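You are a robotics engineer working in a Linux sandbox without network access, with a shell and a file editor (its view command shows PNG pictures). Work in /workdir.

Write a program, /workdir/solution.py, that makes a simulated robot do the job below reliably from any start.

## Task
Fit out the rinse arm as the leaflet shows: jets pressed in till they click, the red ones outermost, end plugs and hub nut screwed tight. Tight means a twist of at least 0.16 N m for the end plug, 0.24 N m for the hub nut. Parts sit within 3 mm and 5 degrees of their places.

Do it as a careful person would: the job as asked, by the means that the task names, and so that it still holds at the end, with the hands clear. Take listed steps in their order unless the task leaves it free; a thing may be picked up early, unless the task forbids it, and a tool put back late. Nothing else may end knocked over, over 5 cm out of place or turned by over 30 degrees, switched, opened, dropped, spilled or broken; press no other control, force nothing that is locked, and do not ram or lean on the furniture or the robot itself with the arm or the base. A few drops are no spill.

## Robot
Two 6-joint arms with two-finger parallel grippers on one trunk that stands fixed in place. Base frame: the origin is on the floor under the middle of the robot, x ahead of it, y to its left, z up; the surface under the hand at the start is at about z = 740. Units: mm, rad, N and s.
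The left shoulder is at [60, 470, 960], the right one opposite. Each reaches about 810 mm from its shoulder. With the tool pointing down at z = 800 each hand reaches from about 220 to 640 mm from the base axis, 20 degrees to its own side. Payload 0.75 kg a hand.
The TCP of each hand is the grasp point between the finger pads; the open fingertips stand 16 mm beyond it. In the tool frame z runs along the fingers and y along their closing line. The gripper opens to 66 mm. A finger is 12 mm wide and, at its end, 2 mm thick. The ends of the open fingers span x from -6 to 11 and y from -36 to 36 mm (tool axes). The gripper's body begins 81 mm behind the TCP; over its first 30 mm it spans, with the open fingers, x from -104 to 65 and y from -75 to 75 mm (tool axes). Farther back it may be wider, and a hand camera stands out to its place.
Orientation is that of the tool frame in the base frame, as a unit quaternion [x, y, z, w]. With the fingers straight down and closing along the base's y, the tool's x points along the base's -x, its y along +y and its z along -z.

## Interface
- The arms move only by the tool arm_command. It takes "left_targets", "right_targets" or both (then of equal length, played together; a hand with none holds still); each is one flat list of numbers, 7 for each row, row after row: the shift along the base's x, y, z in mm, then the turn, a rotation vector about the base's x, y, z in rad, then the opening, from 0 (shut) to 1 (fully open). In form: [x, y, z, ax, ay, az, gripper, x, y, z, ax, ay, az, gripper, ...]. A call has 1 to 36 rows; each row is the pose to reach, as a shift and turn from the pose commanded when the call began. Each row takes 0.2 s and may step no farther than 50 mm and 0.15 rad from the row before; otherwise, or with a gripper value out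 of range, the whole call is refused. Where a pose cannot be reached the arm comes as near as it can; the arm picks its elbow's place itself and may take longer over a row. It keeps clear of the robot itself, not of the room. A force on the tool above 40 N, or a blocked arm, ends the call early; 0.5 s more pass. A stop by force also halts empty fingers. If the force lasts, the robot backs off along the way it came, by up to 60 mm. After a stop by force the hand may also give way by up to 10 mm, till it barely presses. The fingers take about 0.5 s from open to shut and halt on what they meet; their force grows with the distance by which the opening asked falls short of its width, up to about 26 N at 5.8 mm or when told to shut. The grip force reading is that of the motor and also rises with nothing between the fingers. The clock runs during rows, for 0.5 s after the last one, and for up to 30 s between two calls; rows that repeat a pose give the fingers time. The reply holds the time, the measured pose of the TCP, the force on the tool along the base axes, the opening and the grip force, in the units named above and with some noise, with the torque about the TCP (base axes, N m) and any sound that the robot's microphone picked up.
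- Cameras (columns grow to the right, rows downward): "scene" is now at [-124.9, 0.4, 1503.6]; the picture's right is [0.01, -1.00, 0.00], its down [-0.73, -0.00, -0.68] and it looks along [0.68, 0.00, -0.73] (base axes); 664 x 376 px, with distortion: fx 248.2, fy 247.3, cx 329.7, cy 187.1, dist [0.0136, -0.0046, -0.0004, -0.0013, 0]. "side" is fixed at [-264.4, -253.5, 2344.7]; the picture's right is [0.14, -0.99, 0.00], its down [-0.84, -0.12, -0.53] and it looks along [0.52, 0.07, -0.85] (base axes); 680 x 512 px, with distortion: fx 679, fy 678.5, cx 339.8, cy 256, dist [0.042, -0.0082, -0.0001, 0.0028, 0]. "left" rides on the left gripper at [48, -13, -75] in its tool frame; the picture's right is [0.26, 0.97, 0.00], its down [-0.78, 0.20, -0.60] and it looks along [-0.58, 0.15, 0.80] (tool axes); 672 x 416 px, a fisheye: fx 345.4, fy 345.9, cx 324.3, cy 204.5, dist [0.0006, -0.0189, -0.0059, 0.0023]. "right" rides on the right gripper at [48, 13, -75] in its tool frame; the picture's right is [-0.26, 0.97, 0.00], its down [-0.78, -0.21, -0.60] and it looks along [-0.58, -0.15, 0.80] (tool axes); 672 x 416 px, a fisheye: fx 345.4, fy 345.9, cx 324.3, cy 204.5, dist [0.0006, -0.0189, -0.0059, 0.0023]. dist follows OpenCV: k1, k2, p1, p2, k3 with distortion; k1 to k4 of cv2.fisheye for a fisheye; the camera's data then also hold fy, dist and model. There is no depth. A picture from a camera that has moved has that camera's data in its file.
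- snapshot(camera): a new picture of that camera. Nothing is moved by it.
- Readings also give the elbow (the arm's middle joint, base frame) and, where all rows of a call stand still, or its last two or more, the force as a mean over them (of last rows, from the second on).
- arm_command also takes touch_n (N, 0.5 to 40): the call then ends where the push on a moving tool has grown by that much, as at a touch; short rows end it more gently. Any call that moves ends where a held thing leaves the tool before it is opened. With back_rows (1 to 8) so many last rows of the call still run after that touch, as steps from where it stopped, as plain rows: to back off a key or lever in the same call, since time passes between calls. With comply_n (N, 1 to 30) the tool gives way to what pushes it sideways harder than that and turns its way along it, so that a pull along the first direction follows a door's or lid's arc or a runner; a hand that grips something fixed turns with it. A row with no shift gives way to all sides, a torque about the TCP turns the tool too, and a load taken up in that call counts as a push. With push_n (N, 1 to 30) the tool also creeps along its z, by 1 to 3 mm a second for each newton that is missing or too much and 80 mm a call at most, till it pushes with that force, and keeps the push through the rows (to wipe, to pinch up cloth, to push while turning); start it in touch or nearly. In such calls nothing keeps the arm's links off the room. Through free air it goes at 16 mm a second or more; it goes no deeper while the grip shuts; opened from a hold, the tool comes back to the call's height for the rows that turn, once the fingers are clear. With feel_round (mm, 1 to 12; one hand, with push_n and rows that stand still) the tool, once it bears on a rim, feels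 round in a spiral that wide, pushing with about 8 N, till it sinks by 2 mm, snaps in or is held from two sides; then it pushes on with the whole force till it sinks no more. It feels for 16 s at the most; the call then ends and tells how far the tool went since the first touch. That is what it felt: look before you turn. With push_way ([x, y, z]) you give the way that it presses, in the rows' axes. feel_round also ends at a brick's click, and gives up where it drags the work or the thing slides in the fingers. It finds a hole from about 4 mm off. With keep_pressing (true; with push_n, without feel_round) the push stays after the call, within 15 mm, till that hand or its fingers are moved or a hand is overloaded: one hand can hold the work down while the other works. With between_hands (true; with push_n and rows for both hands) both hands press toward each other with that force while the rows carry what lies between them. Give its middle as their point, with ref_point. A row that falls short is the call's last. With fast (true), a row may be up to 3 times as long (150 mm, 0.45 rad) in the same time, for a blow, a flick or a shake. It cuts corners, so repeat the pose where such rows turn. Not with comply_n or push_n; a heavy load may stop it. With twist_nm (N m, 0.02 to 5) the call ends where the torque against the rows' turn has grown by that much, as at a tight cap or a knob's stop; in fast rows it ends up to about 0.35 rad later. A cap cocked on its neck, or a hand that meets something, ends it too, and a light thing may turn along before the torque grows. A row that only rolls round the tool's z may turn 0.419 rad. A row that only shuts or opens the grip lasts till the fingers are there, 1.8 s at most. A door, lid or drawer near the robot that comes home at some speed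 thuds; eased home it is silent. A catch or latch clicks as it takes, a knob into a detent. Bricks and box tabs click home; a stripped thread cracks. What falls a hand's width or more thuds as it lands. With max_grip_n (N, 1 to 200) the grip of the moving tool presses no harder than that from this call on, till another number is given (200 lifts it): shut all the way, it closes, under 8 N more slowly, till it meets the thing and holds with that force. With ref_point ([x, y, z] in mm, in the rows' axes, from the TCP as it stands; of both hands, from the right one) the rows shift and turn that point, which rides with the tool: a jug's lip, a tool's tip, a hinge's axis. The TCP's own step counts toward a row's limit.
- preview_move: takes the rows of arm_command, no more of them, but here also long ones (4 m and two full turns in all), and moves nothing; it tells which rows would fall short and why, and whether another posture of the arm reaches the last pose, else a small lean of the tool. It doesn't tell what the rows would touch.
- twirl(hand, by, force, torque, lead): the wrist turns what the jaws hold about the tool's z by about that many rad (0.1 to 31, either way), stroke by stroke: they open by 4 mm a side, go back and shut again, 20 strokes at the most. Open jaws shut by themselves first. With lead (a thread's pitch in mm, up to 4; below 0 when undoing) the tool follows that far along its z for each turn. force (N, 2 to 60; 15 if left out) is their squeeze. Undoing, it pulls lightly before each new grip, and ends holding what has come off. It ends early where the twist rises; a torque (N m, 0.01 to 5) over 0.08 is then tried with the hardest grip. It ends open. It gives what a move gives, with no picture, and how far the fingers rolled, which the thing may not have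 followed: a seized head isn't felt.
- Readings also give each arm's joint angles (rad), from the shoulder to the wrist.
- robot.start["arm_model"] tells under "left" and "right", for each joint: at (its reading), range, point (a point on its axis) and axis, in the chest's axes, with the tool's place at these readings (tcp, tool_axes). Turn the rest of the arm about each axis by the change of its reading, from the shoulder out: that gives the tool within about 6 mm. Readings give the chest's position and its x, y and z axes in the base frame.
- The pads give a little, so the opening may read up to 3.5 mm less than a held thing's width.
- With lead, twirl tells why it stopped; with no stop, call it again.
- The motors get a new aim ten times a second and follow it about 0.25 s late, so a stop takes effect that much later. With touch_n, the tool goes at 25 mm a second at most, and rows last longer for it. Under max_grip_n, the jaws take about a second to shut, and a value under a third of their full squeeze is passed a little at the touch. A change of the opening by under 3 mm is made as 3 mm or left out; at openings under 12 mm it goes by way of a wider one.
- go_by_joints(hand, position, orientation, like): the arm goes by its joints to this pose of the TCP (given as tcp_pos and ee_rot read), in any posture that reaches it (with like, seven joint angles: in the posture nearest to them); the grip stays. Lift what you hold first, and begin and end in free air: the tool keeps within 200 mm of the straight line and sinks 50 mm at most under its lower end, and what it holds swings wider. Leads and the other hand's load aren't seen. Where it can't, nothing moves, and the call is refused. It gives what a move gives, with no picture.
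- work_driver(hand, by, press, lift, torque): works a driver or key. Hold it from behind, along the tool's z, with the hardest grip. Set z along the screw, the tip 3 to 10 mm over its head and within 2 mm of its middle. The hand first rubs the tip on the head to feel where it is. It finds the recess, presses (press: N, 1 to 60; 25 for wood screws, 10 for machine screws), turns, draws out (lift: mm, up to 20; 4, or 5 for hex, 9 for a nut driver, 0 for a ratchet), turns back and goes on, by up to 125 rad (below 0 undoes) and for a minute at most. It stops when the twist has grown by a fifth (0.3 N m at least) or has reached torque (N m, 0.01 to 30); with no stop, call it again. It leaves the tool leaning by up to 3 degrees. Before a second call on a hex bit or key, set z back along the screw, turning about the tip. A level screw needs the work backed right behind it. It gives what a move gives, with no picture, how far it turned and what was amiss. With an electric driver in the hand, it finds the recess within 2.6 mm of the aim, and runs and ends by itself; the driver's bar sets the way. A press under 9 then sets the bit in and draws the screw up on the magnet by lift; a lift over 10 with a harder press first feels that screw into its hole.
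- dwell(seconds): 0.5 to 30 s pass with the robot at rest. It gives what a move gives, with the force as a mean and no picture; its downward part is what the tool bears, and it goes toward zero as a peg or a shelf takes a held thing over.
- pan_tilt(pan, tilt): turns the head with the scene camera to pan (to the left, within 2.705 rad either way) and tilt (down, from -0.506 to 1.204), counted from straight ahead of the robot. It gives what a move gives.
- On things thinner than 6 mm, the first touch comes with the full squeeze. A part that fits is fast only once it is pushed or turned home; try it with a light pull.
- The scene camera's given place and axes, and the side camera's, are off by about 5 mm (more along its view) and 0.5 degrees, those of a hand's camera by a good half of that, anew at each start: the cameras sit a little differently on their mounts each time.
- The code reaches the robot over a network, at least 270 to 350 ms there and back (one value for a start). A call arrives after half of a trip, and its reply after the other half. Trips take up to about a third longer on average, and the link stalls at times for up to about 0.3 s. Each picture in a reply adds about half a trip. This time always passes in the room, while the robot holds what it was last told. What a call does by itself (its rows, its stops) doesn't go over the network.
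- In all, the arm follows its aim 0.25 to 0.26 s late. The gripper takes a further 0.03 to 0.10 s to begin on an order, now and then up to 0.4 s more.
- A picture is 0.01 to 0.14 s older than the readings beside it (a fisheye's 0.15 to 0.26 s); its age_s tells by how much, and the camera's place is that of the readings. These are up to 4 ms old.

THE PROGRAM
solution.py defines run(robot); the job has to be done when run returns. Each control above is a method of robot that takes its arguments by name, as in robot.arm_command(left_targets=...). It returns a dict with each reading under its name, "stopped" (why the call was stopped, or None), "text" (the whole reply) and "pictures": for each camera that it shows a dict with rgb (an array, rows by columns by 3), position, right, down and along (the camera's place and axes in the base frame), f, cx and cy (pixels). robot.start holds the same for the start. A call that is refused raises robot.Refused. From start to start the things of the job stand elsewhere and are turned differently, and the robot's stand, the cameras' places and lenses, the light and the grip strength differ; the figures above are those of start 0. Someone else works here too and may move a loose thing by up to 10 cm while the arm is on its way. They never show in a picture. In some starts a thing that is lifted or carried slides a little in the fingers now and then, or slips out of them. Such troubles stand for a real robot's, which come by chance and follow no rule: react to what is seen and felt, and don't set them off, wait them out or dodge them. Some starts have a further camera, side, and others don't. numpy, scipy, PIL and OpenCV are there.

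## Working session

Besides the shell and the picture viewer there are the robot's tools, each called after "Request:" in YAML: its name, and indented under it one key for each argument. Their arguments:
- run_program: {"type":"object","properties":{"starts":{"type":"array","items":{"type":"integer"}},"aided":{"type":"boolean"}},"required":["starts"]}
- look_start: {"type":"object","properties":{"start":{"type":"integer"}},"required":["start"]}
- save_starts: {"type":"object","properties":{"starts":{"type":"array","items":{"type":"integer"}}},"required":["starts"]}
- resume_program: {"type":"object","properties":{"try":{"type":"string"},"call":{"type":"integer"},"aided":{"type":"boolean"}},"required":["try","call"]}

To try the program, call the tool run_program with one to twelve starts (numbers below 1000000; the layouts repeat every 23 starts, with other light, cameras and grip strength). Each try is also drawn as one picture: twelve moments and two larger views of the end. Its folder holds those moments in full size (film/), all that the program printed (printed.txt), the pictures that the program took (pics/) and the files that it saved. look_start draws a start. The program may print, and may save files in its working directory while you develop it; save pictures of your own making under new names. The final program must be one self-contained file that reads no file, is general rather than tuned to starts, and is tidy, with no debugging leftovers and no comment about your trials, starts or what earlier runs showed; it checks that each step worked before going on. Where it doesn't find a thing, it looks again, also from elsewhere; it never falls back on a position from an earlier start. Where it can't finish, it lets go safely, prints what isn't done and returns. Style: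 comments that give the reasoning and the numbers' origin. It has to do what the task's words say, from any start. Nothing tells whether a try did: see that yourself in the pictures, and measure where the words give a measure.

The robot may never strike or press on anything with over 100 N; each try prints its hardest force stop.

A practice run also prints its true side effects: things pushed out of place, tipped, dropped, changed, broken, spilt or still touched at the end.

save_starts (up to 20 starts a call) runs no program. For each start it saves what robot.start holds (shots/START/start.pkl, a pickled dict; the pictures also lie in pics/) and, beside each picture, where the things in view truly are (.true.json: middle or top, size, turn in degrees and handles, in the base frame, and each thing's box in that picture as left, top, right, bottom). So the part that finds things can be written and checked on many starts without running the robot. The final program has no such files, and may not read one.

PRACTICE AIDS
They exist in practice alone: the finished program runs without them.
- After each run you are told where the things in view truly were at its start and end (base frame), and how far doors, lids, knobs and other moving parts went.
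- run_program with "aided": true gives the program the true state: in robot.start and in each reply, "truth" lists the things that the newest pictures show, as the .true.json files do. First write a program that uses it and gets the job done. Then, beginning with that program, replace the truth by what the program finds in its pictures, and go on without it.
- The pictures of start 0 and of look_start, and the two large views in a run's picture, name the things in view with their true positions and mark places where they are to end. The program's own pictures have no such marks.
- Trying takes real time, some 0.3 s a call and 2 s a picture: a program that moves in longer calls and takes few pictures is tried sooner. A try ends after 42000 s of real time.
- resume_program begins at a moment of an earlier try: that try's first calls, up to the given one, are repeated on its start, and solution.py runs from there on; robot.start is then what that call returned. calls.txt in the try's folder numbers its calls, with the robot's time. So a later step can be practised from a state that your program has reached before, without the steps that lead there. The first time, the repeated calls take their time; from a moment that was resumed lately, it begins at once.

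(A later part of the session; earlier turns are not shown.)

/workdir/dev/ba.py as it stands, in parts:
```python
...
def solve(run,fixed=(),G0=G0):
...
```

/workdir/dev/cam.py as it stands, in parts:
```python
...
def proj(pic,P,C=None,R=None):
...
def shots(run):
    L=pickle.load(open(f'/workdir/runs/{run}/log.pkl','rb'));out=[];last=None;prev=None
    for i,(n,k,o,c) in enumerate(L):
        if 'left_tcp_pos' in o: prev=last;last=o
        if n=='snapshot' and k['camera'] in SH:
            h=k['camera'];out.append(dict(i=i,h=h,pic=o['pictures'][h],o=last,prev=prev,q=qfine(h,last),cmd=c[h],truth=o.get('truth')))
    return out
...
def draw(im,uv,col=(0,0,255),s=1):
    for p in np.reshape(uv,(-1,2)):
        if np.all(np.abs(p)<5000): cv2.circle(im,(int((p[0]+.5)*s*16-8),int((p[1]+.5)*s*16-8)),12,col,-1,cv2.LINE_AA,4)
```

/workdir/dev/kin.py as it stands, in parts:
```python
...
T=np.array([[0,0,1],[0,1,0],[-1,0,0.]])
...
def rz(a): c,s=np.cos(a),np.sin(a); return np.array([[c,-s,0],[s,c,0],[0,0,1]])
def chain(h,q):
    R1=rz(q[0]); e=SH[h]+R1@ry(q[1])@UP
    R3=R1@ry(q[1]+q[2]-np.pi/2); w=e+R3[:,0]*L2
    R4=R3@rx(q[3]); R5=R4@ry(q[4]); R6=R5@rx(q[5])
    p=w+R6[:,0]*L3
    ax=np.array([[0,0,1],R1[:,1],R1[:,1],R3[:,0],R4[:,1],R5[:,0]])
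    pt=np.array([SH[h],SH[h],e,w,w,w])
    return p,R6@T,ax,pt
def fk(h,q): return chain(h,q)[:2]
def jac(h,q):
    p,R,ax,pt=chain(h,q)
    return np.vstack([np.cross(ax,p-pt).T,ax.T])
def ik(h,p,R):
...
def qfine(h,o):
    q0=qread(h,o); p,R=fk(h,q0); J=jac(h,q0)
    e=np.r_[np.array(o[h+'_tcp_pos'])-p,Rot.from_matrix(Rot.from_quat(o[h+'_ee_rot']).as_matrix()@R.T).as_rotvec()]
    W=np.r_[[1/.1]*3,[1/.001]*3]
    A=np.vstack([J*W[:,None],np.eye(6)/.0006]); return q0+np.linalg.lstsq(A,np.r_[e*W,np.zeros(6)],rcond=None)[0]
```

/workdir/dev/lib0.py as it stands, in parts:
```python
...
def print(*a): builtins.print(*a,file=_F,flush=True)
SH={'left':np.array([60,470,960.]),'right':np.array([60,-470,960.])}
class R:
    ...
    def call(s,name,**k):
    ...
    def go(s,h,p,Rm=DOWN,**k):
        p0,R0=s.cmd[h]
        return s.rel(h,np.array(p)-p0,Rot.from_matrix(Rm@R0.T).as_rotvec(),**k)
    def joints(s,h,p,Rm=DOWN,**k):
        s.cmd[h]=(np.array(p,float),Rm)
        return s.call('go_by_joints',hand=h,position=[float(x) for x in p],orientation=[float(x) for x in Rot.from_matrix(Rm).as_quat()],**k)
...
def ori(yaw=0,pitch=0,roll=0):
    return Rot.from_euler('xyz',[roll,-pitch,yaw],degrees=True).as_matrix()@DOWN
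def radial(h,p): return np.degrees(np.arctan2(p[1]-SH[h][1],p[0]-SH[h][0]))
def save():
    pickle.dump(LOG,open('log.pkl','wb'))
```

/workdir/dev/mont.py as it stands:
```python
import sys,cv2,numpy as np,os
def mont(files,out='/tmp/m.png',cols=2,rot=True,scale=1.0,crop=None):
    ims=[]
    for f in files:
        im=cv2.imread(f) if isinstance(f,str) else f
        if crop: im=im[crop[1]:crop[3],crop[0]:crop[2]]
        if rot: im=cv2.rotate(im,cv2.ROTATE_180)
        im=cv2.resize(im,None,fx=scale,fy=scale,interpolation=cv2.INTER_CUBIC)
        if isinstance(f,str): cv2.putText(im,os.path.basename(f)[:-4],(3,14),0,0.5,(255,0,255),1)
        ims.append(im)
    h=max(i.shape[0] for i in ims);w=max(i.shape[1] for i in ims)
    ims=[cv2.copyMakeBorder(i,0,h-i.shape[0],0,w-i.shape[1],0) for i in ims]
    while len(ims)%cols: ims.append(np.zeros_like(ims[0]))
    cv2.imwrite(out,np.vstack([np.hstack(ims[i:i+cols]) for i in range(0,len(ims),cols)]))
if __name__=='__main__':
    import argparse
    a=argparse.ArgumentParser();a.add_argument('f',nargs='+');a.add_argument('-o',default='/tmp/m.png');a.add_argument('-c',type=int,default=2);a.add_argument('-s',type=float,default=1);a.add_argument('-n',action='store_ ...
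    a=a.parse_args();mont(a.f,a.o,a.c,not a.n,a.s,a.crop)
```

```bash
cd /workdir/dev; cat > fiterr.py <<'EOF'
from cam import *
from scipy.optimize import least_squares
np.set_printoptions(precision=2,suppress=True,linewidth=200)
def mount(h):
    s=1 if h=='right' else -1
    al=np.array([-0.5768,-s*0.1538,0.8023]);ri=np.array([-s*0.2573,0.9663,0]);al/=np.linalg.norm(al);ri-=al*(ri@al);ri/=np.linalg.norm(ri)
    return np.array([48.3,s*12.8,-75.]),np.array([ri,np.cross(al,ri),al]).T
def grav(h,q):
    p,R,ax,pt=chain(h,q);z=np.array([0,0,-1.])
    ms=[((pt[1]+pt[2])/2,0.8,1),((pt[2]+pt[3])/2,0.9,2),(pt[3]+R[:,2]*80,0.9,5)]
    return np.array([sum(m*9.81*ax[j]@np.cross(c-pt[j],z) for c,m,l in ms if l>=j)/1000 for j in range(6)])
def predict(s,th,use):
    h=s['h'];q=s['q']+th[:6]/100+th[12:18]/100*grav(h,s['q'])*use[0]+th[18:24]/100*s['dir']*use[1]
    p,R=fk(h,q);R=R@Rot.from_rotvec(th[24:27]/100*use[2]).as_matrix();mp,mR=mount(h)
    return p+R@(mp+th[6:9]),R@Rot.from_rotvec(th[9:12]/100).as_matrix()@mR
def err(s,th,use):
    C,R=predict(s,th,use);return np.r_[s['C']-C,Rot.from_matrix(s['R']@R.T).as_rotvec()*100]
if __name__=='__main__':
  for run in sys.argv[1:]:
    S,g=pickle.load(open(f'ba_{run}.pkl','rb'))
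    for h in SH:
        Sh=[s for s in S if s['h']==h]
        for s in Sh:
            s['dir']=np.sign(s['q']-qfine(h,s['prev']))
            s['W']=np.linalg.cholesky(np.linalg.inv(np.linalg.inv(s['H']+np.eye(6)*1e-3)*4+np.diag([.3,.3,.3,.1,.1,.1])**2)).T
        for use in [(0,0,0),(1,0,0),(0,1,0),(1,1,0),(1,1,1)]:
            sig=np.r_[[4]*6,[3]*3,[.5]*3,[1]*6,[1]*6,[5]*3]
            r=least_squares(lambda th:np.r_[np.concatenate([s['W']@err(s,th,use) for s in Sh]),th/sig],np.zeros(27),loss='soft_l1')
            E=np.array([err(s,r.x,use) for s in Sh])
            print(run,h,use,'cost %.0f/%d'%(2*r.cost,6*len(Sh)),np.median(np.abs(E),0)*1.5);print('    off',r.x[:6],'mount',r.x[6:12],'flex',r.x[12:18],'play',r.x[18:24],r.x[24:])
EOF
python3 fiterr.py 005_start0 005_start3
```

```text
005_start0 left (0, 0, 0) cost 158/84 [1.24 1.15 0.54 0.2  0.68 0.28]
    off [-0.66  1.39 -2.08  3.3   2.87 -2.31] mount [ 1.34 -0.47  1.87  0.12 -0.47 -0.03] flex [0. 0. 0. 0. 0. 0.] play [0. 0. 0. 0. 0. 0.] [0. 0. 0.]
005_start0 left (1, 0, 0) cost 153/84 [1.15 1.11 0.53 0.15 0.66 0.18]
    off [-0.66  1.03 -2.06  3.37  2.93 -2.33] mount [ 1.43 -0.48  1.39  0.18 -0.43 -0.03] flex [-0.    0.05 -0.03 -0.89 -0.72  0.  ] play [0. 0. 0. 0. 0. 0.] [0. 0. 0.]
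005_start0 left (0, 1, 0) cost 156/84 [1.3  1.19 0.56 0.17 0.69 0.28]
    off [-0.65  1.38 -2.05  3.3   2.87 -2.31] mount [ 1.32 -0.52  1.89  0.12 -0.49 -0.03] flex [-0.  0. -0. -0. -0.  0.] play [ 0.01 -0.03 -0.02  0.    0.01  0.  ] [0. 0. 0.]
005_start0 left (1, 1, 0) cost 150/84 [1.16 1.14 0.49 0.14 0.6  0.14]
    off [-0.67  0.55 -2.3   3.38  2.9  -2.34] mount [ 1.34 -0.45  1.35  0.19 -0.39 -0.03] flex [ 0.    0.1   0.05 -1.09 -1.03 -0.  ] play [ 0.01 -0.02  0.03 -0.03  0.03  0.02] [0. 0. 0.]
005_start0 left (1, 1, 1) cost 149/84 [1.16 1.17 0.5  0.14 0.58 0.16]
    off [-0.67  0.56 -2.34  3.38  2.93 -0.91] mount [ 0.98 -0.56  1.15  0.02  0.03 -0.01] flex [ 0.    0.1   0.06 -0.99 -1.06 -0.  ] play [ 0.01 -0.02  0.03 -0.02  0.03  0.02] [ 0.18 -0.46 -1.45]
005_start0 right (0, 0, 0) cost 98/150 [0.63 0.46 0.22 0.16 0.27 0.12]
    off [ 0.92  0.07  0.2  -2.24 -0.77  1.68] mount [-0.97  1.89  0.71  0.18 -0.36 -0.  ] flex [0. 0. 0. 0. 0. 0.] play [0. 0. 0. 0. 0. 0.] [0. 0. 0.]
005_start0 right (1, 0, 0) cost 86/150 [0.7  0.49 0.27 0.12 0.19 0.11]
    off [ 0.92 -0.33 -0.33 -2.22 -0.8   1.66] mount [-1.13  1.96  1.56  0.23 -0.29 -0.  ] flex [-0.    0.01  0.19 -0.42  0.57  0.  ] play [0. 0. 0. 0. 0. 0.] [0. 0. 0.]
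005_start0 right (0, 1, 0) cost 94/150 [0.59 0.53 0.21 0.15 0.28 0.13]
    off [ 0.92  0.07  0.2  -2.25 -0.78  1.67] mount [-0.95  1.9   0.71  0.2  -0.33 -0.  ] flex [-0. -0. -0. -0.  0. -0.] play [-0.02  0.    0.01  0.02  0.04 -0.02] [0. 0. 0.]
005_start0 right (1, 1, 0) cost 82/150 [0.62 0.52 0.27 0.13 0.23 0.12]
    off [ 0.92 -0.33 -0.41 -2.23 -0.81  1.66] mount [-1.13  1.99  1.6   0.24 -0.27 -0.  ] flex [-0.    0.01  0.21 -0.25  0.55  0.  ] play [-0.02 -0.    0.02  0.02  0.02 -0.03] [0. 0. 0.]
005_start0 right (1, 1, 1) cost 82/150 [0.62 0.52 0.28 0.13 0.23 0.12]
    off [ 0.91 -0.33 -0.41 -2.23 -0.81  0.65] mount [-1.31  1.78  1.44 -0.03 -0.01 -0.01] flex [ 0.    0.01  0.21 -0.25  0.55 -0.  ] play [-0.02 -0.    0.02  0.02  0.03 -0.03] [ 0.28 -0.26  1.02]
005_start3 left (0, 0, 0) cost 104/60 [1.32 0.8  0.68 0.25 0.58 0.26]
    off [-2.62  1.35 -2.56  8.04  2.02 -3.8 ] mount [-0.03 -2.84 -2.18 -0.15 -0.26 -0.02] flex [0. 0. 0. 0. 0. 0.] play [0. 0. 0. 0. 0. 0.] [0. 0. 0.]
005_start3 left (1, 0, 0) cost 99/60 [1.36 0.91 0.74 0.21 0.59 0.26]
    off [-2.64  1.41 -0.22  8.    2.24 -3.79] mount [ 0.42 -2.67 -2.82 -0.2  -0.37 -0.02] flex [-0.    0.03 -0.72 -0.44  0.05  0.  ] play [0. 0. 0. 0. 0. 0.] [0. 0. 0.]
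005_start3 left (0, 1, 0) cost 99/60 [1.17 0.58 0.71 0.19 0.56 0.27]
    off [-2.67  1.34 -2.58  8.11  1.98 -3.89] mount [-0.02 -2.65 -2.15 -0.13 -0.2  -0.02] flex [ 0. -0.  0.  0. -0. -0.] play [-0.03  0.01  0.04  0.06 -0.04  0.08] [0. 0. 0.]
005_start3 left (1, 1, 0) cost 93/60 [1.32 0.82 0.54 0.23 0.58 0.27]
    off [-2.67  1.29  0.44  8.07  2.2  -3.87] mount [ 0.42 -2.46 -3.07 -0.15 -0.29 -0.02] flex [-0.    0.05 -0.89 -0.38  0.01 -0.  ] play [-0.02  0.04  0.04  0.06  0.02  0.1 ] [0. 0. 0.]
005_start3 left (1, 1, 1) cost 93/60 [1.35 0.85 0.54 0.21 0.58 0.27]
    off [-2.67  1.45  0.45  8.05  2.26 -1.48] mount [ 0.24 -2.31 -3.31  0.03 -0.03  0.  ] flex [ 0.    0.04 -0.92 -0.31  0.01 -0.  ] play [-0.02  0.04  0.04  0.06  0.03  0.09] [-0.21 -0.31 -2.4 ]
005_start3 right (0, 0, 0) cost 175/126 [0.83 0.84 0.47 0.12 0.21 0.12]
    off [ 0.41 -1.35  2.54  0.08 -3.83  1.27] mount [-1.16  1.06 -0.44  0.09 -0.35  0.  ] flex [0. 0. 0. 0. 0. 0.] play [0. 0. 0. 0. 0. 0.] [0. 0. 0.]
005_start3 right (1, 0, 0) cost 135/126 [0.79 0.97 0.46 0.11 0.15 0.13]
    off [ 0.39 -1.73 -0.75  0.12 -3.94  1.23] mount [-1.56  1.14  0.71  0.18 -0.2  -0.  ] flex [-0.   -0.01  0.97  0.02 -0.71  0.  ] play [0. 0. 0. 0. 0. 0.] [0. 0. 0.]
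005_start3 right (0, 1, 0) cost 167/126 [0.72 0.67 0.52 0.12 0.32 0.11]
    off [ 0.42 -1.38  2.52  0.1  -3.75  1.29] mount [-1.18  1.05 -0.26  0.09 -0.36  0.  ] flex [-0. -0.  0.  0. -0.  0.] play [-0.01  0.03  0.05 -0.07  0.07  0.02] [0. 0. 0.]
005_start3 right (1, 1, 0) cost 129/126 [0.72 0.91 0.38 0.16 0.31 0.09]
    off [ 0.39 -1.67 -0.9   0.13 -3.86  1.25] mount [-1.55  1.14  0.69  0.17 -0.23 -0.  ] flex [ 0.   -0.01  0.99 -0.21 -0.77  0.  ] play [-0.    0.01  0.06 -0.05  0.07  0.03] [0. 0. 0.]
005_start3 right (1, 1, 1) cost 128/126 [0.71 0.91 0.38 0.16 0.31 0.09]
    off [ 0.39 -1.67 -0.89  0.13 -3.86  0.49] mount [-1.7   0.99  0.57 -0.02 -0.03 -0.01] flex [-0.   -0.01  0.99 -0.21 -0.77  0.  ] play [-0.    0.01  0.06 -0.05  0.07  0.03] [ 0.2  -0.2   0.77]
```

```bash
cd /workdir/dev; cat > fitdyn.py <<'EOF'
from cam import *
from fiterr import grav
np.set_printoptions(precision=2,suppress=True,linewidth=200)
L=pickle.load(open('../runs/004_start0/log.pkl','rb'));h='right'
E=[];T1=[];T2=[]
for n,k,o,c in L[1:]:
    q=qfine(h,o);qc=ik(h,*c[h]);J=jac(h,q);J[:3]/=1000;p,R,ax,pt=chain(h,q)
    Jw=np.cross(ax,pt[3]-pt).T/1000
    E.append(q-qc);T1.append(np.r_[J[:3,:3].T@o[h+'_force'],J[3:,3:].T@o[h+'_ft_torque']]);T2.append(np.r_[Jw[:,:3].T@o[h+'_force'],J[3:,3:].T@o[h+'_ft_torque']])
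E=np.array(E)
for T in(np.array(T1),np.array(T2)):
  for j in range(6):
    c=np.polyfit(E[:,j],T[:,j],1);print(j,c,np.std(T[:,j]-np.polyval(c,E[:,j])).round(3),np.std(T[:,j]).round(3))
for run in sys.argv[1:]:
  L=pickle.load(open(f'../runs/{run}/log.pkl','rb'))
  for h in SH:
    D=[];pq=None
    for n,k,o,c in L:
        if n=='arm_command' and h+'_targets' in k or n=='go_by_joints':
            q=qfine(h,o);qc=ik(h,*c[h])
            if pq is not None and n=='arm_command':
                rows=np.reshape(k[h+'_targets'],(-1,7))
                if len(rows)>3 and np.abs(rows[-1,:6]).sum()>0:
                    d=rows[-4]-rows[-1];qb=ik(h,c[h][0]+d[:3],Rot.from_rotvec(d[3:6]).as_matrix()@c[h][1])
                    D.append((q-qc,qc-qb,grav(h,q)))
            pq=q
    e,dq,g=map(np.array,zip(*D));print(run,h)
    for j in range(6):
        m=np.abs(dq[:,j])>.008;A=np.stack([np.ones(m.sum()),g[m,j],-np.sign(dq[m,j])],1)
        if j in(0,5):A[:,1]=0
        c=np.linalg.lstsq(A,e[m,j]*1000,rcond=None)[0];print('  ',j,m.sum(),c,'g',g[m,j].min().round(2),g[m,j].max().round(2),'sd',np.std(e[m,j]*1000-A@c).round(1))
EOF
python3 fitdyn.py 005_start0 005_start3
```

```text
0 [31.93 -0.02] 0.217 0.232
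1 [16.59 -0.11] 0.955 0.967
2 [361.4   -2.29] 0.947 2.354
3 [15.42  0.01] 0.04 0.057
4 [48.27 -0.04] 0.154 0.21
5 [2.35 0.  ] 0.034 0.035
0 [32.56 -0.02] 0.218 0.233
1 [135.59  -1.76] 0.369 1.277
2 [166.48  -0.9 ] 0.361 1.056
3 [15.42  0.01] 0.04 0.057
4 [48.27 -0.04] 0.154 0.21
5 [2.35 0.  ] 0.034 0.035
005_start0 left
   0 13 [-0.23  0.    0.77] g 0.0 0.0 sd 1.5
   1 11 [-15.95   4.42  14.15] g 7.18 10.15 sd 4.2
   2 12 [13.31 -2.46  7.21] g 3.19 4.1 sd 3.2
   3 5 [ 1.97 30.67 -0.45] g -0.25 0.25 sd 1.5
   4 11 [2.44 8.04 3.57] g -0.02 0.43 sd 3.3
   5 15 [0.76 0.   1.85] g -0.0 0.0 sd 2.8
005_start0 right
   0 17 [-4.25  0.    2.27] g 0.0 0.0 sd 6.0
   1 16 [-17.28   2.74  12.26] g 4.18 9.91 sd 4.0
   2 22 [-45.98  14.53   2.55] g 3.15 4.04 sd 9.9
   3 3 [  18.87 -165.01    8.51] g -0.0 0.11 sd 0.0
   4 19 [  3.13 -26.28  -0.91] g -0.03 0.45 sd 7.1
   5 21 [-5.54  0.    3.42] g -0.0 0.0 sd 7.5
005_start3 left
   0 13 [0.02 0.   0.07] g 0.0 0.0 sd 2.0
   1 11 [ 7.74  1.78 12.9 ] g 7.2 10.15 sd 7.1
   2 12 [-26.58   8.12   4.96] g 3.19 4.08 sd 5.3
   3 5 [ 2.38 11.06  2.29] g -0.24 0.24 sd 3.4
   4 11 [  7.01 -19.87   4.07] g -0.03 0.43 sd 2.9
   5 15 [-0.62  0.    2.92] g -0.0 0.0 sd 2.9
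005_start3 right
   0 18 [-0.91  0.    1.87] g 0.0 0.0 sd 3.6
   1 16 [-28.95   4.17  11.97] g 4.19 9.93 sd 5.6
   2 22 [-3.24  1.76  1.48] g 3.17 4.05 sd 11.0
   3 3 [  19.67 -157.29    4.33] g -0.01 0.11 sd 0.0
   4 19 [ 5.75 -9.93 -1.81] g -0.03 0.45 sd 8.8
   5 22 [-3.98  0.    3.11] g -0.0 0.0 sd 9.0
```

```bash
cd /workdir; cat dev/kin.py dev/lib0.py > solution.py; cat >> solution.py <<'EOF'
def run(robot):
    r=R(robot)
    r.joints('left',[350,300,950]); r.joints('right',[400,-300,950])
    def jm(h,qs):
        p0,R0=r.cmd[h];rows=[]
        for q in qs:
            p,Rm=fk(h,q);rows+=list(p-p0)+list(Rot.from_matrix(Rm@R0.T).as_rotvec())+[1.]
        r.cmd[h]=(p,Rm)
        r.call('arm_command',**{h+'_targets':[float(x) for x in rows]})
    def test(h,p,pitch):
        Rm=ori(radial(h,p),pitch)
        r.go(h,p,Rm); q=ik(h,*r.cmd[h])
        for sg in ([1,-1,1,1,1,1],[1,-1,-1,-1,-1,1]):
            a=np.array(sg)*np.array([.015,.05,.04,.025,.025,.025])
            jm(h,[q+a*t for t in np.linspace(.2,1,5)])
            for t0,t1 in((1,1.15),(1.15,1.3)): jm(h,[q+a*t for t in np.linspace(t0,t1,3)[1:]])
            jm(h,[q+a*t for t in np.linspace(1.3,.3,6)[1:]])
            for t0,t1 in((.3,.15),(.15,0)): jm(h,[q+a*t for t in np.linspace(t0,t1,3)[1:]])
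    test('right',[350,-280,830],0)
    test('right',[560,-320,840],0)
    test('right',[575,-160,865],15)
    test('right',[570,-30,850],38)
    r.go('right',[400,-300,900])
    test('left',[420,50,850],10)
    test('left',[570,50,850],35)
    save()
EOF
```

```text
(no output)
```

Request:
run_program:
  starts: [0,3,7]

```text
start 0: the program ran to its end; ended at 130 s after 81 calls; force stops 0; side effects: none; picture: runs/006_start0/film.png
truly, at the start (base frame, mm): bearing bush middle [490.0, 129.0, 750.0], turned -87.0 degrees; hub seal middle [687.0, 166.0, 744.0], turned -125.0 degrees; hub cover middle [687.0, -425.0, 744.0], turned -95.0 degrees; red drive jet middle [386.0, -105.0, 760.0], turned -88.0 degrees; blue fan jet middle [384.0, -60.0, 760.0], turned -88.0 degrees; blue fan jet middle [388.0, -150.0, 760.0], turned -88.0 degrees; blue fan jet middle [396.0, -284.0, 760.0], turned -93.0 degrees; blue fan jet middle [398.0, -239.0, 760.0], turned -93.0 degrees; red drive jet middle [394.0, -329.0, 760.0], turned -93.0 degrees; end plug middle [382.0, -5.0, 759.0], turned -88.0 degrees; end plug middle [391.0, -384.0, 759.0], turned -93.0 degrees; hub nut middle [599.0, -435.0, 747.0], turned -127.0 degrees; left jet rack middle [385.0, -75.0, 748.0], turned -88.0 degrees; right jet rack middle [395.0, -314.0, 748.0], turned -93.0 degrees; rinse arm middle [585.0, -150.0, 785.0], turned -90.0 degrees
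truly, at the end (base frame, mm): bearing bush middle [490.0, 129.0, 750.0], turned -87.0 degrees; hub seal middle [687.0, 166.0, 744.0], turned -125.0 degrees; hub cover middle [687.0, -425.0, 744.0], turned -95.0 degrees; red drive jet middle [386.0, -105.0, 760.0], turned -88.0 degrees; blue fan jet middle [384.0, -60.0, 760.0], turned -88.0 degrees; blue fan jet middle [388.0, -150.0, 760.0], turned -88.0 degrees; blue fan jet middle [396.0, -284.0, 760.0], turned -93.0 degrees; blue fan jet middle [398.0, -239.0, 760.0], turned -93.0 degrees; red drive jet middle [394.0, -329.0, 760.0], turned -93.0 degrees; end plug middle [382.0, -5.0, 759.0], turned -88.0 degrees; end plug middle [391.0, -384.0, 759.0], turned -93.0 degrees; hub nut middle [599.0, -435.0, 747.0], turned -127.0 degrees; right jet rack middle [395.0, -314.0, 748.0], turned -93.0 degrees; rinse arm middle [585.0, -150.0, 785.0], turned -90.0 degrees; left jet rack middle [385.0, -75.0, 748.0], turned -88.0 degrees; leaflet middle [846.0, -74.0, 873.0], turned -92.0 degrees

start 3: the program ran to its end; ended at 129 s after 81 calls; force stops 0; side effects: none; picture: runs/006_start3/film.png
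truly, at the start (base frame, mm): bearing bush middle [476.0, 101.0, 750.0], turned -57.0 degrees; hub seal middle [560.0, 155.0, 744.0], turned -123.0 degrees; hub cover middle [695.0, -463.0, 744.0], turned -66.0 degrees; red drive jet middle [408.0, 13.0, 760.0], turned -90.0 degrees; blue fan jet middle [408.0, 58.0, 760.0], turned -90.0 degrees; blue fan jet middle [408.0, -32.0, 760.0], turned -90.0 degrees; blue fan jet middle [328.0, -186.0, 760.0], turned -78.0 degrees; blue fan jet middle [318.0, -142.0, 760.0], turned -78.0 degrees; red drive jet middle [337.0, -230.0, 760.0], turned -78.0 degrees; end plug middle [408.0, 113.0, 759.0], turned -90.0 degrees; end plug middle [348.0, -284.0, 759.0], turned -78.0 degrees; hub nut middle [474.0, -397.0, 747.0], turned -71.0 degrees; right jet rack middle [334.0, -216.0, 748.0], turned -78.0 degrees; left jet rack middle [408.0, 43.0, 748.0], turned -90.0 degrees; rinse arm middle [585.0, -150.0, 785.0], turned -90.0 degrees
truly, at the end (base frame, mm): bearing bush middle [476.0, 101.0, 750.0], turned -57.0 degrees; hub seal middle [560.0, 155.0, 744.0], turned -123.0 degrees; hub cover middle [695.0, -463.0, 744.0], turned -66.0 degrees; red drive jet middle [408.0, 13.0, 760.0], turned -90.0 degrees; blue fan jet middle [408.0, 58.0, 760.0], turned -90.0 degrees; blue fan jet middle [408.0, -32.0, 760.0], turned -90.0 degrees; blue fan jet middle [328.0, -186.0, 760.0], turned -78.0 degrees; blue fan jet middle [318.0, -142.0, 760.0], turned -78.0 degrees; red drive jet middle [337.0, -230.0, 760.0], turned -78.0 degrees; end plug middle [408.0, 113.0, 759.0], turned -90.0 degrees; end plug middle [348.0, -284.0, 759.0], turned -78.0 degrees; hub nut middle [474.0, -397.0, 747.0], turned -71.0 degrees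; right jet rack middle [334.0, -216.0, 748.0], turned -78.0 degrees; left jet rack middle [408.0, 43.0, 748.0], turned -90.0 degrees; rinse arm middle [585.0, -150.0, 785.0], turned -90.0 degrees; leaflet middle [855.0, -81.0, 873.0], turned -101.0 degrees

start 7: the program ran to its end; ended at 122 s after 81 calls; force stops 0; side effects: none; picture: runs/006_start7/film.png
truly, at the start (base frame, mm): bearing bush middle [525.0, 166.0, 750.0], turned -56.0 degrees; hub seal middle [707.0, 156.0, 744.0], turned -103.0 degrees; hub cover middle [688.0, -478.0, 744.0], turned -120.0 degrees; red drive jet middle [436.0, -53.0, 760.0], turned -99.0 degrees; blue fan jet middle [443.0, -8.0, 760.0], turned -99.0 degrees; blue fan jet middle [429.0, -97.0, 760.0], turned -99.0 degrees; blue fan jet middle [462.0, -271.0, 760.0], turned -103.0 degrees; blue fan jet middle [472.0, -227.0, 760.0], turned -103.0 degrees; red drive jet middle [452.0, -315.0, 760.0], turned -103.0 degrees; end plug middle [451.0, 46.0, 759.0], turned -99.0 degrees; end plug middle [440.0, -369.0, 759.0], turned -103.0 degrees; hub nut middle [450.0, -459.0, 747.0], turned -70.0 degrees; right jet rack middle [455.0, -301.0, 748.0], turned -103.0 degrees; rinse arm middle [585.0, -150.0, 785.0], turned -90.0 degrees; left jet rack middle [441.0, -23.0, 748.0], turned -99.0 degrees
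truly, at the end (base frame, mm): bearing bush middle [525.0, 166.0, 750.0], turned -56.0 degrees; hub seal middle [707.0, 156.0, 744.0], turned -103.0 degrees; hub cover middle [688.0, -478.0, 744.0], turned -120.0 degrees; red drive jet middle [436.0, -53.0, 760.0], turned -99.0 degrees; blue fan jet middle [443.0, -8.0, 760.0], turned -99.0 degrees; blue fan jet middle [429.0, -97.0, 760.0], turned -99.0 degrees; blue fan jet middle [462.0, -271.0, 760.0], turned -103.0 degrees; blue fan jet middle [472.0, -227.0, 760.0], turned -103.0 degrees; red drive jet middle [452.0, -315.0, 760.0], turned -103.0 degrees; end plug middle [451.0, 46.0, 759.0], turned -99.0 degrees; end plug middle [440.0, -369.0, 759.0], turned -103.0 degrees; hub nut middle [450.0, -459.0, 747.0], turned -70.0 degrees; right jet rack middle [455.0, -301.0, 748.0], turned -103.0 degrees; left jet rack middle [441.0, -23.0, 748.0], turned -99.0 degrees; rinse arm middle [585.0, -150.0, 785.0], turned -90.0 degrees; leaflet middle [794.0, -117.0, 873.0], turned -106.0 degrees
```

```bash
cd /workdir/dev; cat > fitdyn2.py <<'EOF'
from cam import *
from fiterr import grav
np.set_printoptions(precision=1,suppress=True,linewidth=200)
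for run in sys.argv[1:]:
  L=pickle.load(open(f'../runs/{run}/log.pkl','rb'));i=3;print(run,[l for _,_,o,_ in L for l in o['text'].split('\n') if 'reach' in l])
  for t in range(6):
    if t==4:i+=1
    h='right' if t<4 else 'left';B=L[i:i+13];i+=13
    qc=np.array([ik(h,*b[3][h]) for b in B]);q=np.array([qfine(h,b[2]) for b in B]);e=(q-qc)[1:]*1000;d=np.sign(np.diff(qc,axis=0))
    cen=[];hw=[];sd=[]
    for j in range(6):
        a,b=e[d[:,j]>0,j],e[d[:,j]<0,j];cen.append((a.mean()+b.mean())/2);hw.append((b.mean()-a.mean())/2);sd.append(np.sqrt((a.var()+b.var())/2))
    print(h[0],'g',grav(h,q[0])[[1,2,4]],'cen',np.array(cen),'hw',np.array(hw),'sd',np.array(sd))
    if run==sys.argv[1] and t==2: print((e*d).T)
EOF
python3 fitdyn2.py 006_start0 006_start3 006_start7
```

```text
006_start0 []
r g [ 5.7  2.8 -0. ] cen [-0.7 15.4  4.6  0.6  2.1 -1.5] hw [ 2.2 10.8  6.2  3.4  3.5  2.2] sd [1.8 1.8 1.7 2.9 1.5 4.3]
r g [ 8.9  3.7 -0. ] cen [-1.2 23.5  3.   0.4  4.2 -1.9] hw [ 2.6 15.1  4.5  3.6  6.1  2. ] sd [1.2 1.9 1.8 1.4 1.9 1.2]
r g [9.6 4.  0.2] cen [-0.9 23.4  7.1  0.1  1.8 -0.3] hw [ 2.8 16.9  5.   4.1  4.   3.6] sd [1.3 2.  4.6 1.8 2.2 2.7]
[[ -1.8  -3.   -4.8   0.9  -1.3  -2.4  -3.9  -5.2  -3.5  -3.3  -2.5  -2.9]
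 [-41.2 -36.5 -37.5   5.3   6.4   7.  -42.9 -43.  -41.    9.    4.4   6.8]
 [ -2.    6.3   2.  -20.8 -16.  -14.8  -9.4  -3.9  -7.8  -2.5   3.7   4.9]
 [ -5.6  -4.6  -1.2  -6.4  -6.   -6.5  -1.2  -2.8  -2.3  -4.6  -4.8  -2.9]
 [ -2.5  -4.2  -1.4  -0.8  -5.1  -8.3  -6.8  -9.4  -4.2  -0.9  -3.5  -0.5]
 [  1.4  -2.5  -6.3  -2.7   1.9  -1.9  -5.3  -5.9  -4.3  -6.5  -5.6  -5. ]]
r g [9.9 4.1 0.4] cen [ 0.3 24.3  9.2 -1.4  3.   1.3] hw [ 2.1 17.2  4.6  3.3  3.6 -1.4] sd [0.7 2.1 3.7 3.1 4.3 3.6]
l g [8.9 3.8 0.1] cen [-0.  23.5  5.7  0.4  3.6  1. ] hw [ 1.7 15.2  6.9  3.   3.7  1.5] sd [1.  1.2 2.1 2.4 1.8 2.7]
l g [9.8 4.1 0.4] cen [ 1.5 26.1  5.5 -2.1  5.1  3.6] hw [ 2.6 17.4  8.7  2.8  1.3  2.5] sd [1.1 2.  3.9 3.2 3.3 4.2]
006_start3 []
r g [ 5.7  2.9 -0. ] cen [ 0.5 14.1  5.8 -0.7  1.7 -0.4] hw [ 2.5 11.3  6.4  2.4  3.2  0.8] sd [1.8 1.3 2.8 2.4 2.4 2.7]
r g [ 8.9  3.7 -0. ] cen [-1.  22.3  6.5  1.2  2.2 -1. ] hw [ 1.8 15.6  3.9  2.3  5.1  0.6] sd [0.9 2.9 2.4 2.2 3.4 2.1]
r g [9.6 4.  0.2] cen [-0.4 25.8  4.2  0.1  6.2 -1.8] hw [ 2.4 16.9  5.4  1.5  4.3  2.8] sd [1.1 1.7 3.8 2.1 2.2 1.9]
r g [9.9 4.1 0.4] cen [ 0.4 25.   6.1 -0.7  5.5 -0.5] hw [ 1.8 16.8  7.1  2.3  2.9 -1.2] sd [1.3 1.8 3.3 5.7 2.9 5.1]
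l g [9.  3.8 0.1] cen [-0.2 22.7  6.2  0.4  1.6 -0. ] hw [ 2.  16.1  3.4  2.1  4.8  1.9] sd [1.1 2.9 5.  1.6 2.7 2.5]
l g [9.8 4.1 0.4] cen [ 0.2 26.4  5.   1.1  6.5 -2. ] hw [ 3.  16.1  8.   2.6  0.9  2.7] sd [0.9 2.3 2.8 2.9 3.9 3.7]
006_start7 []
r g [ 5.7  2.9 -0. ] cen [-1.2 15.1  5.   0.8  0.9 -2.7] hw [ 2.1 11.4  5.3  2.3  4.9  2.5] sd [1.2 2.2 2.  2.1 2.2 3.1]
r g [ 8.9  3.7 -0. ] cen [-0.2 22.7  5.  -0.5  2.2  0. ] hw [ 1.8 15.4  5.   4.1  4.   1.8] sd [1.3 2.  3.  1.7 3.4 2.1]
r g [9.6 4.  0.2] cen [ 0.2 24.6  4.2  0.5  5.3 -0.7] hw [ 2.1 17.   5.7  4.   3.9  4. ] sd [0.8 1.9 3.5 2.4 2.5 2.4]
r g [10.   4.1  0.4] cen [-0.4 24.4 10.9 -0.5  1.9 -1.4] hw [ 1.8 17.5  6.8  4.2  3.1  1.2] sd [0.9 1.8 3.5 2.3 3.2 4. ]
l g [8.9 3.8 0.1] cen [-0.2 22.4  6.5 -0.2  1.6 -0.2] hw [ 3.1 15.5  4.2  2.9  2.9  0.6] sd [1.2 1.3 1.3 2.7 3.1 2. ]
l g [9.8 4.1 0.4] cen [ 0.6 26.4  6.  -0.9  5.   2.3] hw [ 2.5 16.9  3.2  0.4  3.8  0.4] sd [1.2 1.7 3.3 3.8 3.6 4.7]
```

```bash
cd /workdir/dev; cat > fitdyn3.py <<'EOF'
from cam import *
from fiterr import grav
np.set_printoptions(precision=1,suppress=True,linewidth=200)
for run in sys.argv[1:]:
  L=pickle.load(open(f'../runs/{run}/log.pkl','rb'));i=3
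  for t in range(6):
    if t==4:i+=1
    h='right' if t<4 else 'left';B=L[i:i+13];i+=13
    qc=np.array([ik(h,*b[3][h]) for b in B]);q=np.array([qfine(h,b[2]) for b in B]);e=(q-qc)[1:];d=np.sign(np.diff(qc,axis=0));X=[]
    for k in range(12):
        g=grav(h,q[k+1]);cen=np.array([0,2.55*g[1],1.55*g[2],0,2+6*g[4],0])/1000;hw=np.array([2.2,3+1.42*g[1],6,3,4,2])/1000
        X.append(jac(h,q[k+1])@(e[k]-cen+hw*d[k]))
    X=np.array(X);a=rz(-q[0,0]);X[:,:3]=X[:,:3]@a.T;X[:,3:]=X[:,3:]@a.T*1000
    print(h[0],X.mean(0),X.std(0))
    if run==sys.argv[1] and t in(1,2): print(X[:,:3].T)
EOF
python3 fitdyn3.py 006_start0 006_start3 006_start7
```

```text
r [-0.2 -0.2 -0.4  0.3  1.3  0.4] [0.4 0.5 0.4 2.1 1.7 2.5]
r [ 0.3 -0.6  0.4  0.3  0.3  0.5] [0.5 0.5 0.6 1.4 3.1 1.8]
[[ 0.4  0.6  0.6  0.2 -1.  -0.2  1.4  0.7  0.1  0.2  0.2  0.3]
 [-1.  -0.2 -0.8 -1.3 -0.3  0.3 -0.4 -1.6 -0.9 -0.4  0.1 -0.5]
 [ 0.3  0.7  0.7 -0.1 -0.5 -0.8  1.2  0.9 -0.2  0.9  1.   0.2]]
r [ 0.1 -0.5  0.4  0.1 -1.5 -0.7] [0.9 0.8 1.  2.  3.1 2.1]
[[ 0.8 -0.6 -0.1 -0.8 -0.5 -0.9  0.7  1.6  1.7  0.7 -0.  -1.2]
 [-0.2 -0.7 -1.2 -1.3 -0.   0.7 -1.3 -1.9 -0.9  0.4 -0.1  0.4]
 [ 0.5  0.5  1.2 -1.1 -0.4 -0.4  0.1  1.9  2.1  0.3  1.  -1. ]]
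r [-0.4  0.1 -0.2 -0.6  0.1 -0.3] [0.7 0.5 1.4 1.8 4.2 3. ]
l [-0.2  0.  -0.3  0.5  1.4 -1.1] [0.4 0.3 0.5 2.  1.3 2.2]
l [ 0.   0.7 -0.4 -0.   0.8 -0.8] [0.5 0.6 0.8 1.5 1.9 2.3]
r [-0.4  0.1 -0.2 -0.5  0.8  1.3] [0.8 0.7 0.5 1.8 1.9 2.3]
r [-0.2 -0.3 -0.   1.1  0.6 -0.5] [0.6 0.4 0.7 2.2 3.  1.9]
r [-0.2 -0.2 -0.3 -0.4  2.4  1.3] [0.6 0.6 0.7 2.4 2.  1.6]
r [-0.   0.3  0.3 -0.8  0.2  1.1] [0.4 0.5 0.7 2.4 2.5 2.2]
l [ 0.1 -0.   0.   0.4 -1.  -0.3] [1.  0.4 1.  1.4 3.2 2.2]
l [-0.1  0.3 -0.6  0.   2.   1.5] [0.7 0.7 1.3 1.8 4.7 2.1]
r [-0.1 -0.3 -0.4  0.6  0.2  1. ] [0.6 0.4 0.5 1.5 2.4 2.4]
r [ 0.2 -0.2  0.2 -0.5 -0.6  0. ] [0.4 0.5 0.3 1.9 2.4 2.5]
r [0.1 0.2 0.5 0.2 0.3 0.8] [0.6 0.4 0.7 2.6 2.5 3.3]
r [-0.6 -0.3 -0.8 -1.3  0.8  0.9] [0.8 0.5 1.2 2.  3.9 2.4]
l [ 0.1 -0.1  0.1 -0.2 -1.   0. ] [1.  0.9 0.9 2.3 4.3 2.7]
l [-0.2  0.3 -0.8  0.4  1.6 -1. ] [0.9 0.8 1.2 2.1 3.4 2.2]
```

```bash
cd /workdir/dev; python3 -c "
from cam import *
from mont import mont
from fiterr import mount
S=shots('005_start0');ims=[]
for i in [30,26,27,28]:
    s=S[i];gap=s['o']['right_finger_gap'];print(gap)
    im=(255*(s['pic']['rgb'][:,:,::-1]/255.)**.5).astype(np.uint8);sc=2
    im=cv2.resize(im,None,fx=sc,fy=sc,interpolation=cv2.INTER_CUBIC)
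    mp,mR=mount('right');mp=mp+[-1,1.9,0.7]
    for sg in(1,-1):
        for z in (16,0,-16):
            draw(im,proj(s['pic'],[[x,sg*gap/2,z] for x in (-6,0,6,12)],mp,mR),(0,0,255),sc)
    ims.append(im[150:600,300:1100])
mont(ims,cols=2,rot=False)
"
```

```text
66.1
50.0
32.9
16.9
```

View /tmp/m.png

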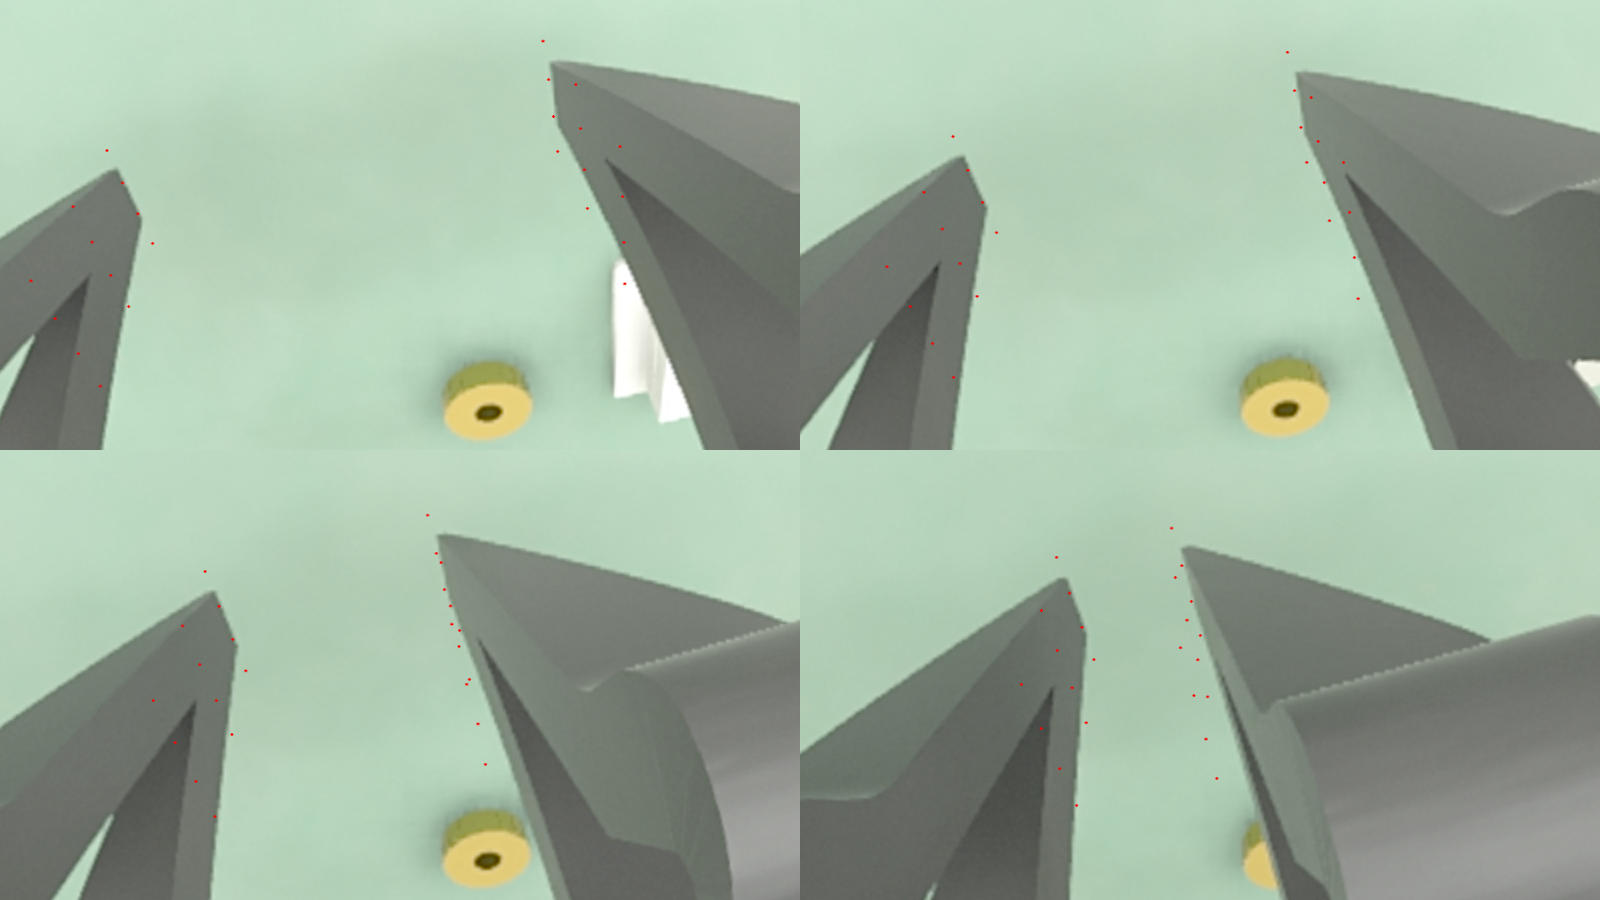

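```bash
cd /workdir/dev; cat > fitfing.py <<'EOF'
from cam import *
from mont import mont
from fiterr import mount
import scipy.ndimage as ndi
from scipy.optimize import least_squares
np.set_printoptions(precision=2,suppress=True,linewidth=200)
# params: tip line (xa fixed,y,z at both ends), far edge (x,y at z=14, z=-25), near-outer edge (x,y at z=14, z=-10)
def fmodel(g,gap):
    t=np.linspace(0,1,10)[:,None]
    L=[([0.5,g[0],g[1]],[7,g[2],g[3]]),([g[4],g[5],13],[g[6],g[7],-22]),([g[8],g[9],13],[g[10],g[11],-6])]
    P=np.vstack([np.array(a)*(1-t)+np.array(b)*t for a,b in L]);T=np.vstack([np.tile(np.subtract(b,a)/np.linalg.norm(np.subtract(b,a)),(10,1)) for a,b in L])
    P[:,1]+=gap/2;M=np.array([1,-1,1]);inside=np.array([5,gap/2+4,-3])
    return np.vstack([P,P*M]),np.vstack([T,T*M]),np.vstack([np.tile(inside,(30,1)),np.tile(inside*M,(30,1))])
def cam(h,x):
    mp,mR=mount(h);return mp+x[:3],Rot.from_rotvec(x[3:]/100).as_matrix()@mR
def meas(s,g,x,rng):
    P,T,I=fmodel(g,s['gap']);C,R=cam(s['h'],x);pic=s['pic']
    uv=proj(pic,P,C,R);d=proj(pic,P+T*.1,C,R)-uv;d/=np.linalg.norm(d,axis=1)[:,None];n=np.stack([-d[:,1],d[:,0]],1)
    n*=-np.sign(((proj(pic,I,C,R)-uv)*n).sum(1))[:,None]
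    t=np.arange(-rng-1,rng+1.01,.25);M=(uv[:,None]+t[None,:,None]*n[:,None]).astype(np.float32)
    pr=cv2.remap(np.minimum(pic['rgb'].astype(np.float32).max(2),255),M[...,0],M[...,1],cv2.INTER_CUBIC)
    gm=ndi.gaussian_filter1d(pr,2.5,axis=1,order=1)*4;gs=gm*(ndi.shift(pr,(0,8),mode='nearest',order=0)<90)
    j=np.argmax(gs,1);ok=(j>3)&(j<len(t)-4);j=np.clip(j,1,len(t)-2);i=np.arange(len(j))
    a,b,c=gm[i,j-1],gm[i,j],gm[i,j+1];off=t[j]+.25*np.clip(.5*(a-c)/np.minimum(a-2*b+c,-1e-6),-1,1);ok&=b>10
    return ok,(uv+off[:,None]*n)[ok],n[ok]
def res(s,g,x): return ((proj(s['pic'],fmodel(g,s['gap'])[0][s['m'][0]],*cam(s['h'],x))-s['m'][1])*s['m'][2]).sum(1)
S=[]
for st in range(23):
    d=pickle.load(open(f'../shots/{st}/start.pkl','rb'))
    for i,h in enumerate(SH): S.append(dict(h=h,pic=d['pictures'][h],gap=d[h+'_finger_gap'],k=2*st+i))
for st in(0,3):
    for s in shots(f'005_start{st}'):
        gap=s['o'][s['h']+'_finger_gap']
        if 10<gap<60:S.append(dict(h=s['h'],pic=s['pic'],gap=gap,k=2*st+(s['h']=='right')))
g=np.array([0,16,0,16,-1.7,0.2,-11,3,10,3,18,10.]);X=np.zeros((46,6));sig=np.array([1.5,1.5,1.5,.3,.3,.3])
for it,rng in enumerate([16,14,12,8,6,4,3,3,2,2,2]):
    A=np.zeros((12+276,)*2);b=np.zeros(288);rs=[]
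    A[:12,:12]=np.eye(12)*.01;A[12:,12:]=np.diag(np.tile(1/sig**2,46));b[12:]=-(X/sig**2).ravel()
    for s in S:
        x=X[s['k']];s['m']=meas(s,g,x,rng);r=res(s,g,x);rs.append(r)
        J=np.array([(res(s,g+e*.01,x)-r)/.01 for e in np.eye(12)]+[(res(s,g,x+e*.01)-r)/.01 for e in np.eye(6)]).T
        w=1/(1+(r/(rng/4))**2)/.4**2;idx=np.r_[np.arange(12),12+6*s['k']+np.arange(6)];A[np.ix_(idx,idx)]+=J.T@(J*w[:,None]);b[idx]-=J.T@(w*r)
    dx=np.linalg.solve(A,b);g+=dx[:12];X+=dx[12:].reshape(-1,6)
print(g,np.median(np.abs(np.concatenate(rs))));print(X[0::2].mean(0),X[0::2].std(0),X[1::2].mean(0),X[1::2].std(0),np.abs(X).max(0));print(X[[0,1,6,7]]);print([round(float(np.median(np.abs(r))),2) for r in rs])
ims=[]
for s in S[:2]+S[46:50]:
    im=cv2.resize((255*(s['pic']['rgb'][:,:,::-1]/255.)**.5).astype(np.uint8),None,fx=1.5,fy=1.5,interpolation=cv2.INTER_CUBIC)
    draw(im,proj(s['pic'],fmodel(g,s['gap'])[0],*cam(s['h'],X[s['k']])),s=1.5);ims.append(im[100:500,150:850])
mont(ims,cols=2,rot=False)
EOF
python3 fitfing.py
```

```text
[ -0.04  15.85   0.08  16.1   -2.02   0.25 -14.58   3.71   9.35   3.45  13.23  11.42] 0.12569092959164985
[ 0.21 -0.21 -0.22 -0.13 -0.01  0.01] [2.12 1.36 2.31 0.27 0.18 0.33] [-0.21 -0.05  0.22  0.07  0.01 -0.04] [2.36 1.5  3.07 0.22 0.13 0.26] [6.53 3.05 6.6  0.75 0.39 0.66]
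[[ 2.66 -0.14  1.97  0.22 -0.24  0.41]
 [-0.83  1.4   0.76 -0.03  0.08 -0.15]
 [ 0.31 -1.63 -2.78 -0.25  0.26  0.26]
 [-1.59  0.49  0.28  0.27  0.13 -0.26]]
[0.17, 0.13, 0.12, 0.11, 0.15, 0.13, 0.14, 0.13, 0.16, 0.17, 0.13, 0.1, 0.09, 0.13, 0.1, 0.1, 0.1, 0.11, 0.1, 0.09, 0.1, 0.12, 0.13, 0.12, 0.11, 0.09, 0.13, 0.11, 0.07, 0.09, 0.13, 0.15, 0.11, 0.12, 0.13, 0.14, 0.14, 0.08, 0.11, 0.12, 0.13, 0.13, 0.1, 0.1, 0.17, 0.12, 0.13, 0.12, 0.19, 0.11, 0.12, 0.13, 0.13, 0.15, 0.25, 0.15, 0.15, 0.27]
```

```bash
cd /workdir; ls dev runs; cat dev/lib0.py | head -20
```

```text
dev:
ba.py
ba_005_start0.pkl
ba_005_start3.pkl
cam.py
fitdyn.py
fitdyn2.py
fitdyn3.py
fiterr.py
fitfing.py
kin.py
lib0.py
mont.py

runs:
003_start0
004_start0
005_start0
005_start3
006_start0
006_start3
006_start7
import numpy as np, cv2, pickle, time
from scipy.spatial.transform import Rotation as Rot
DOWN = np.array([[-1,0,0],[0,1,0],[0,0,-1.]])
LOG=[]
import builtins
_F=open('log.txt','w')
def print(*a): builtins.print(*a,file=_F,flush=True)
SH={'left':np.array([60,470,960.]),'right':np.array([60,-470,960.])}
class R:
    def __init__(s, robot):
        s.r=robot; s.last=robot.start; s.grip={h:min(1,robot.start[h+'_finger_gap']/66) for h in SH}
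        s.cmd={h:s.pose(h) for h in SH}
        LOG.append(('start',{},robot.start,dict(s.cmd)))
    def pose(s,h):
        return np.array(s.last[h+'_tcp_pos']), Rot.from_quat(s.last[h+'_ee_rot']).as_matrix()
    def call(s,name,**k):
        t=time.time()
        out=getattr(s.r,name)(**k)
        if 'left_tcp_pos' in out: s.last=out
        h=k.get('hand') or ('left' if 'left_targets' in k else 'right')
```

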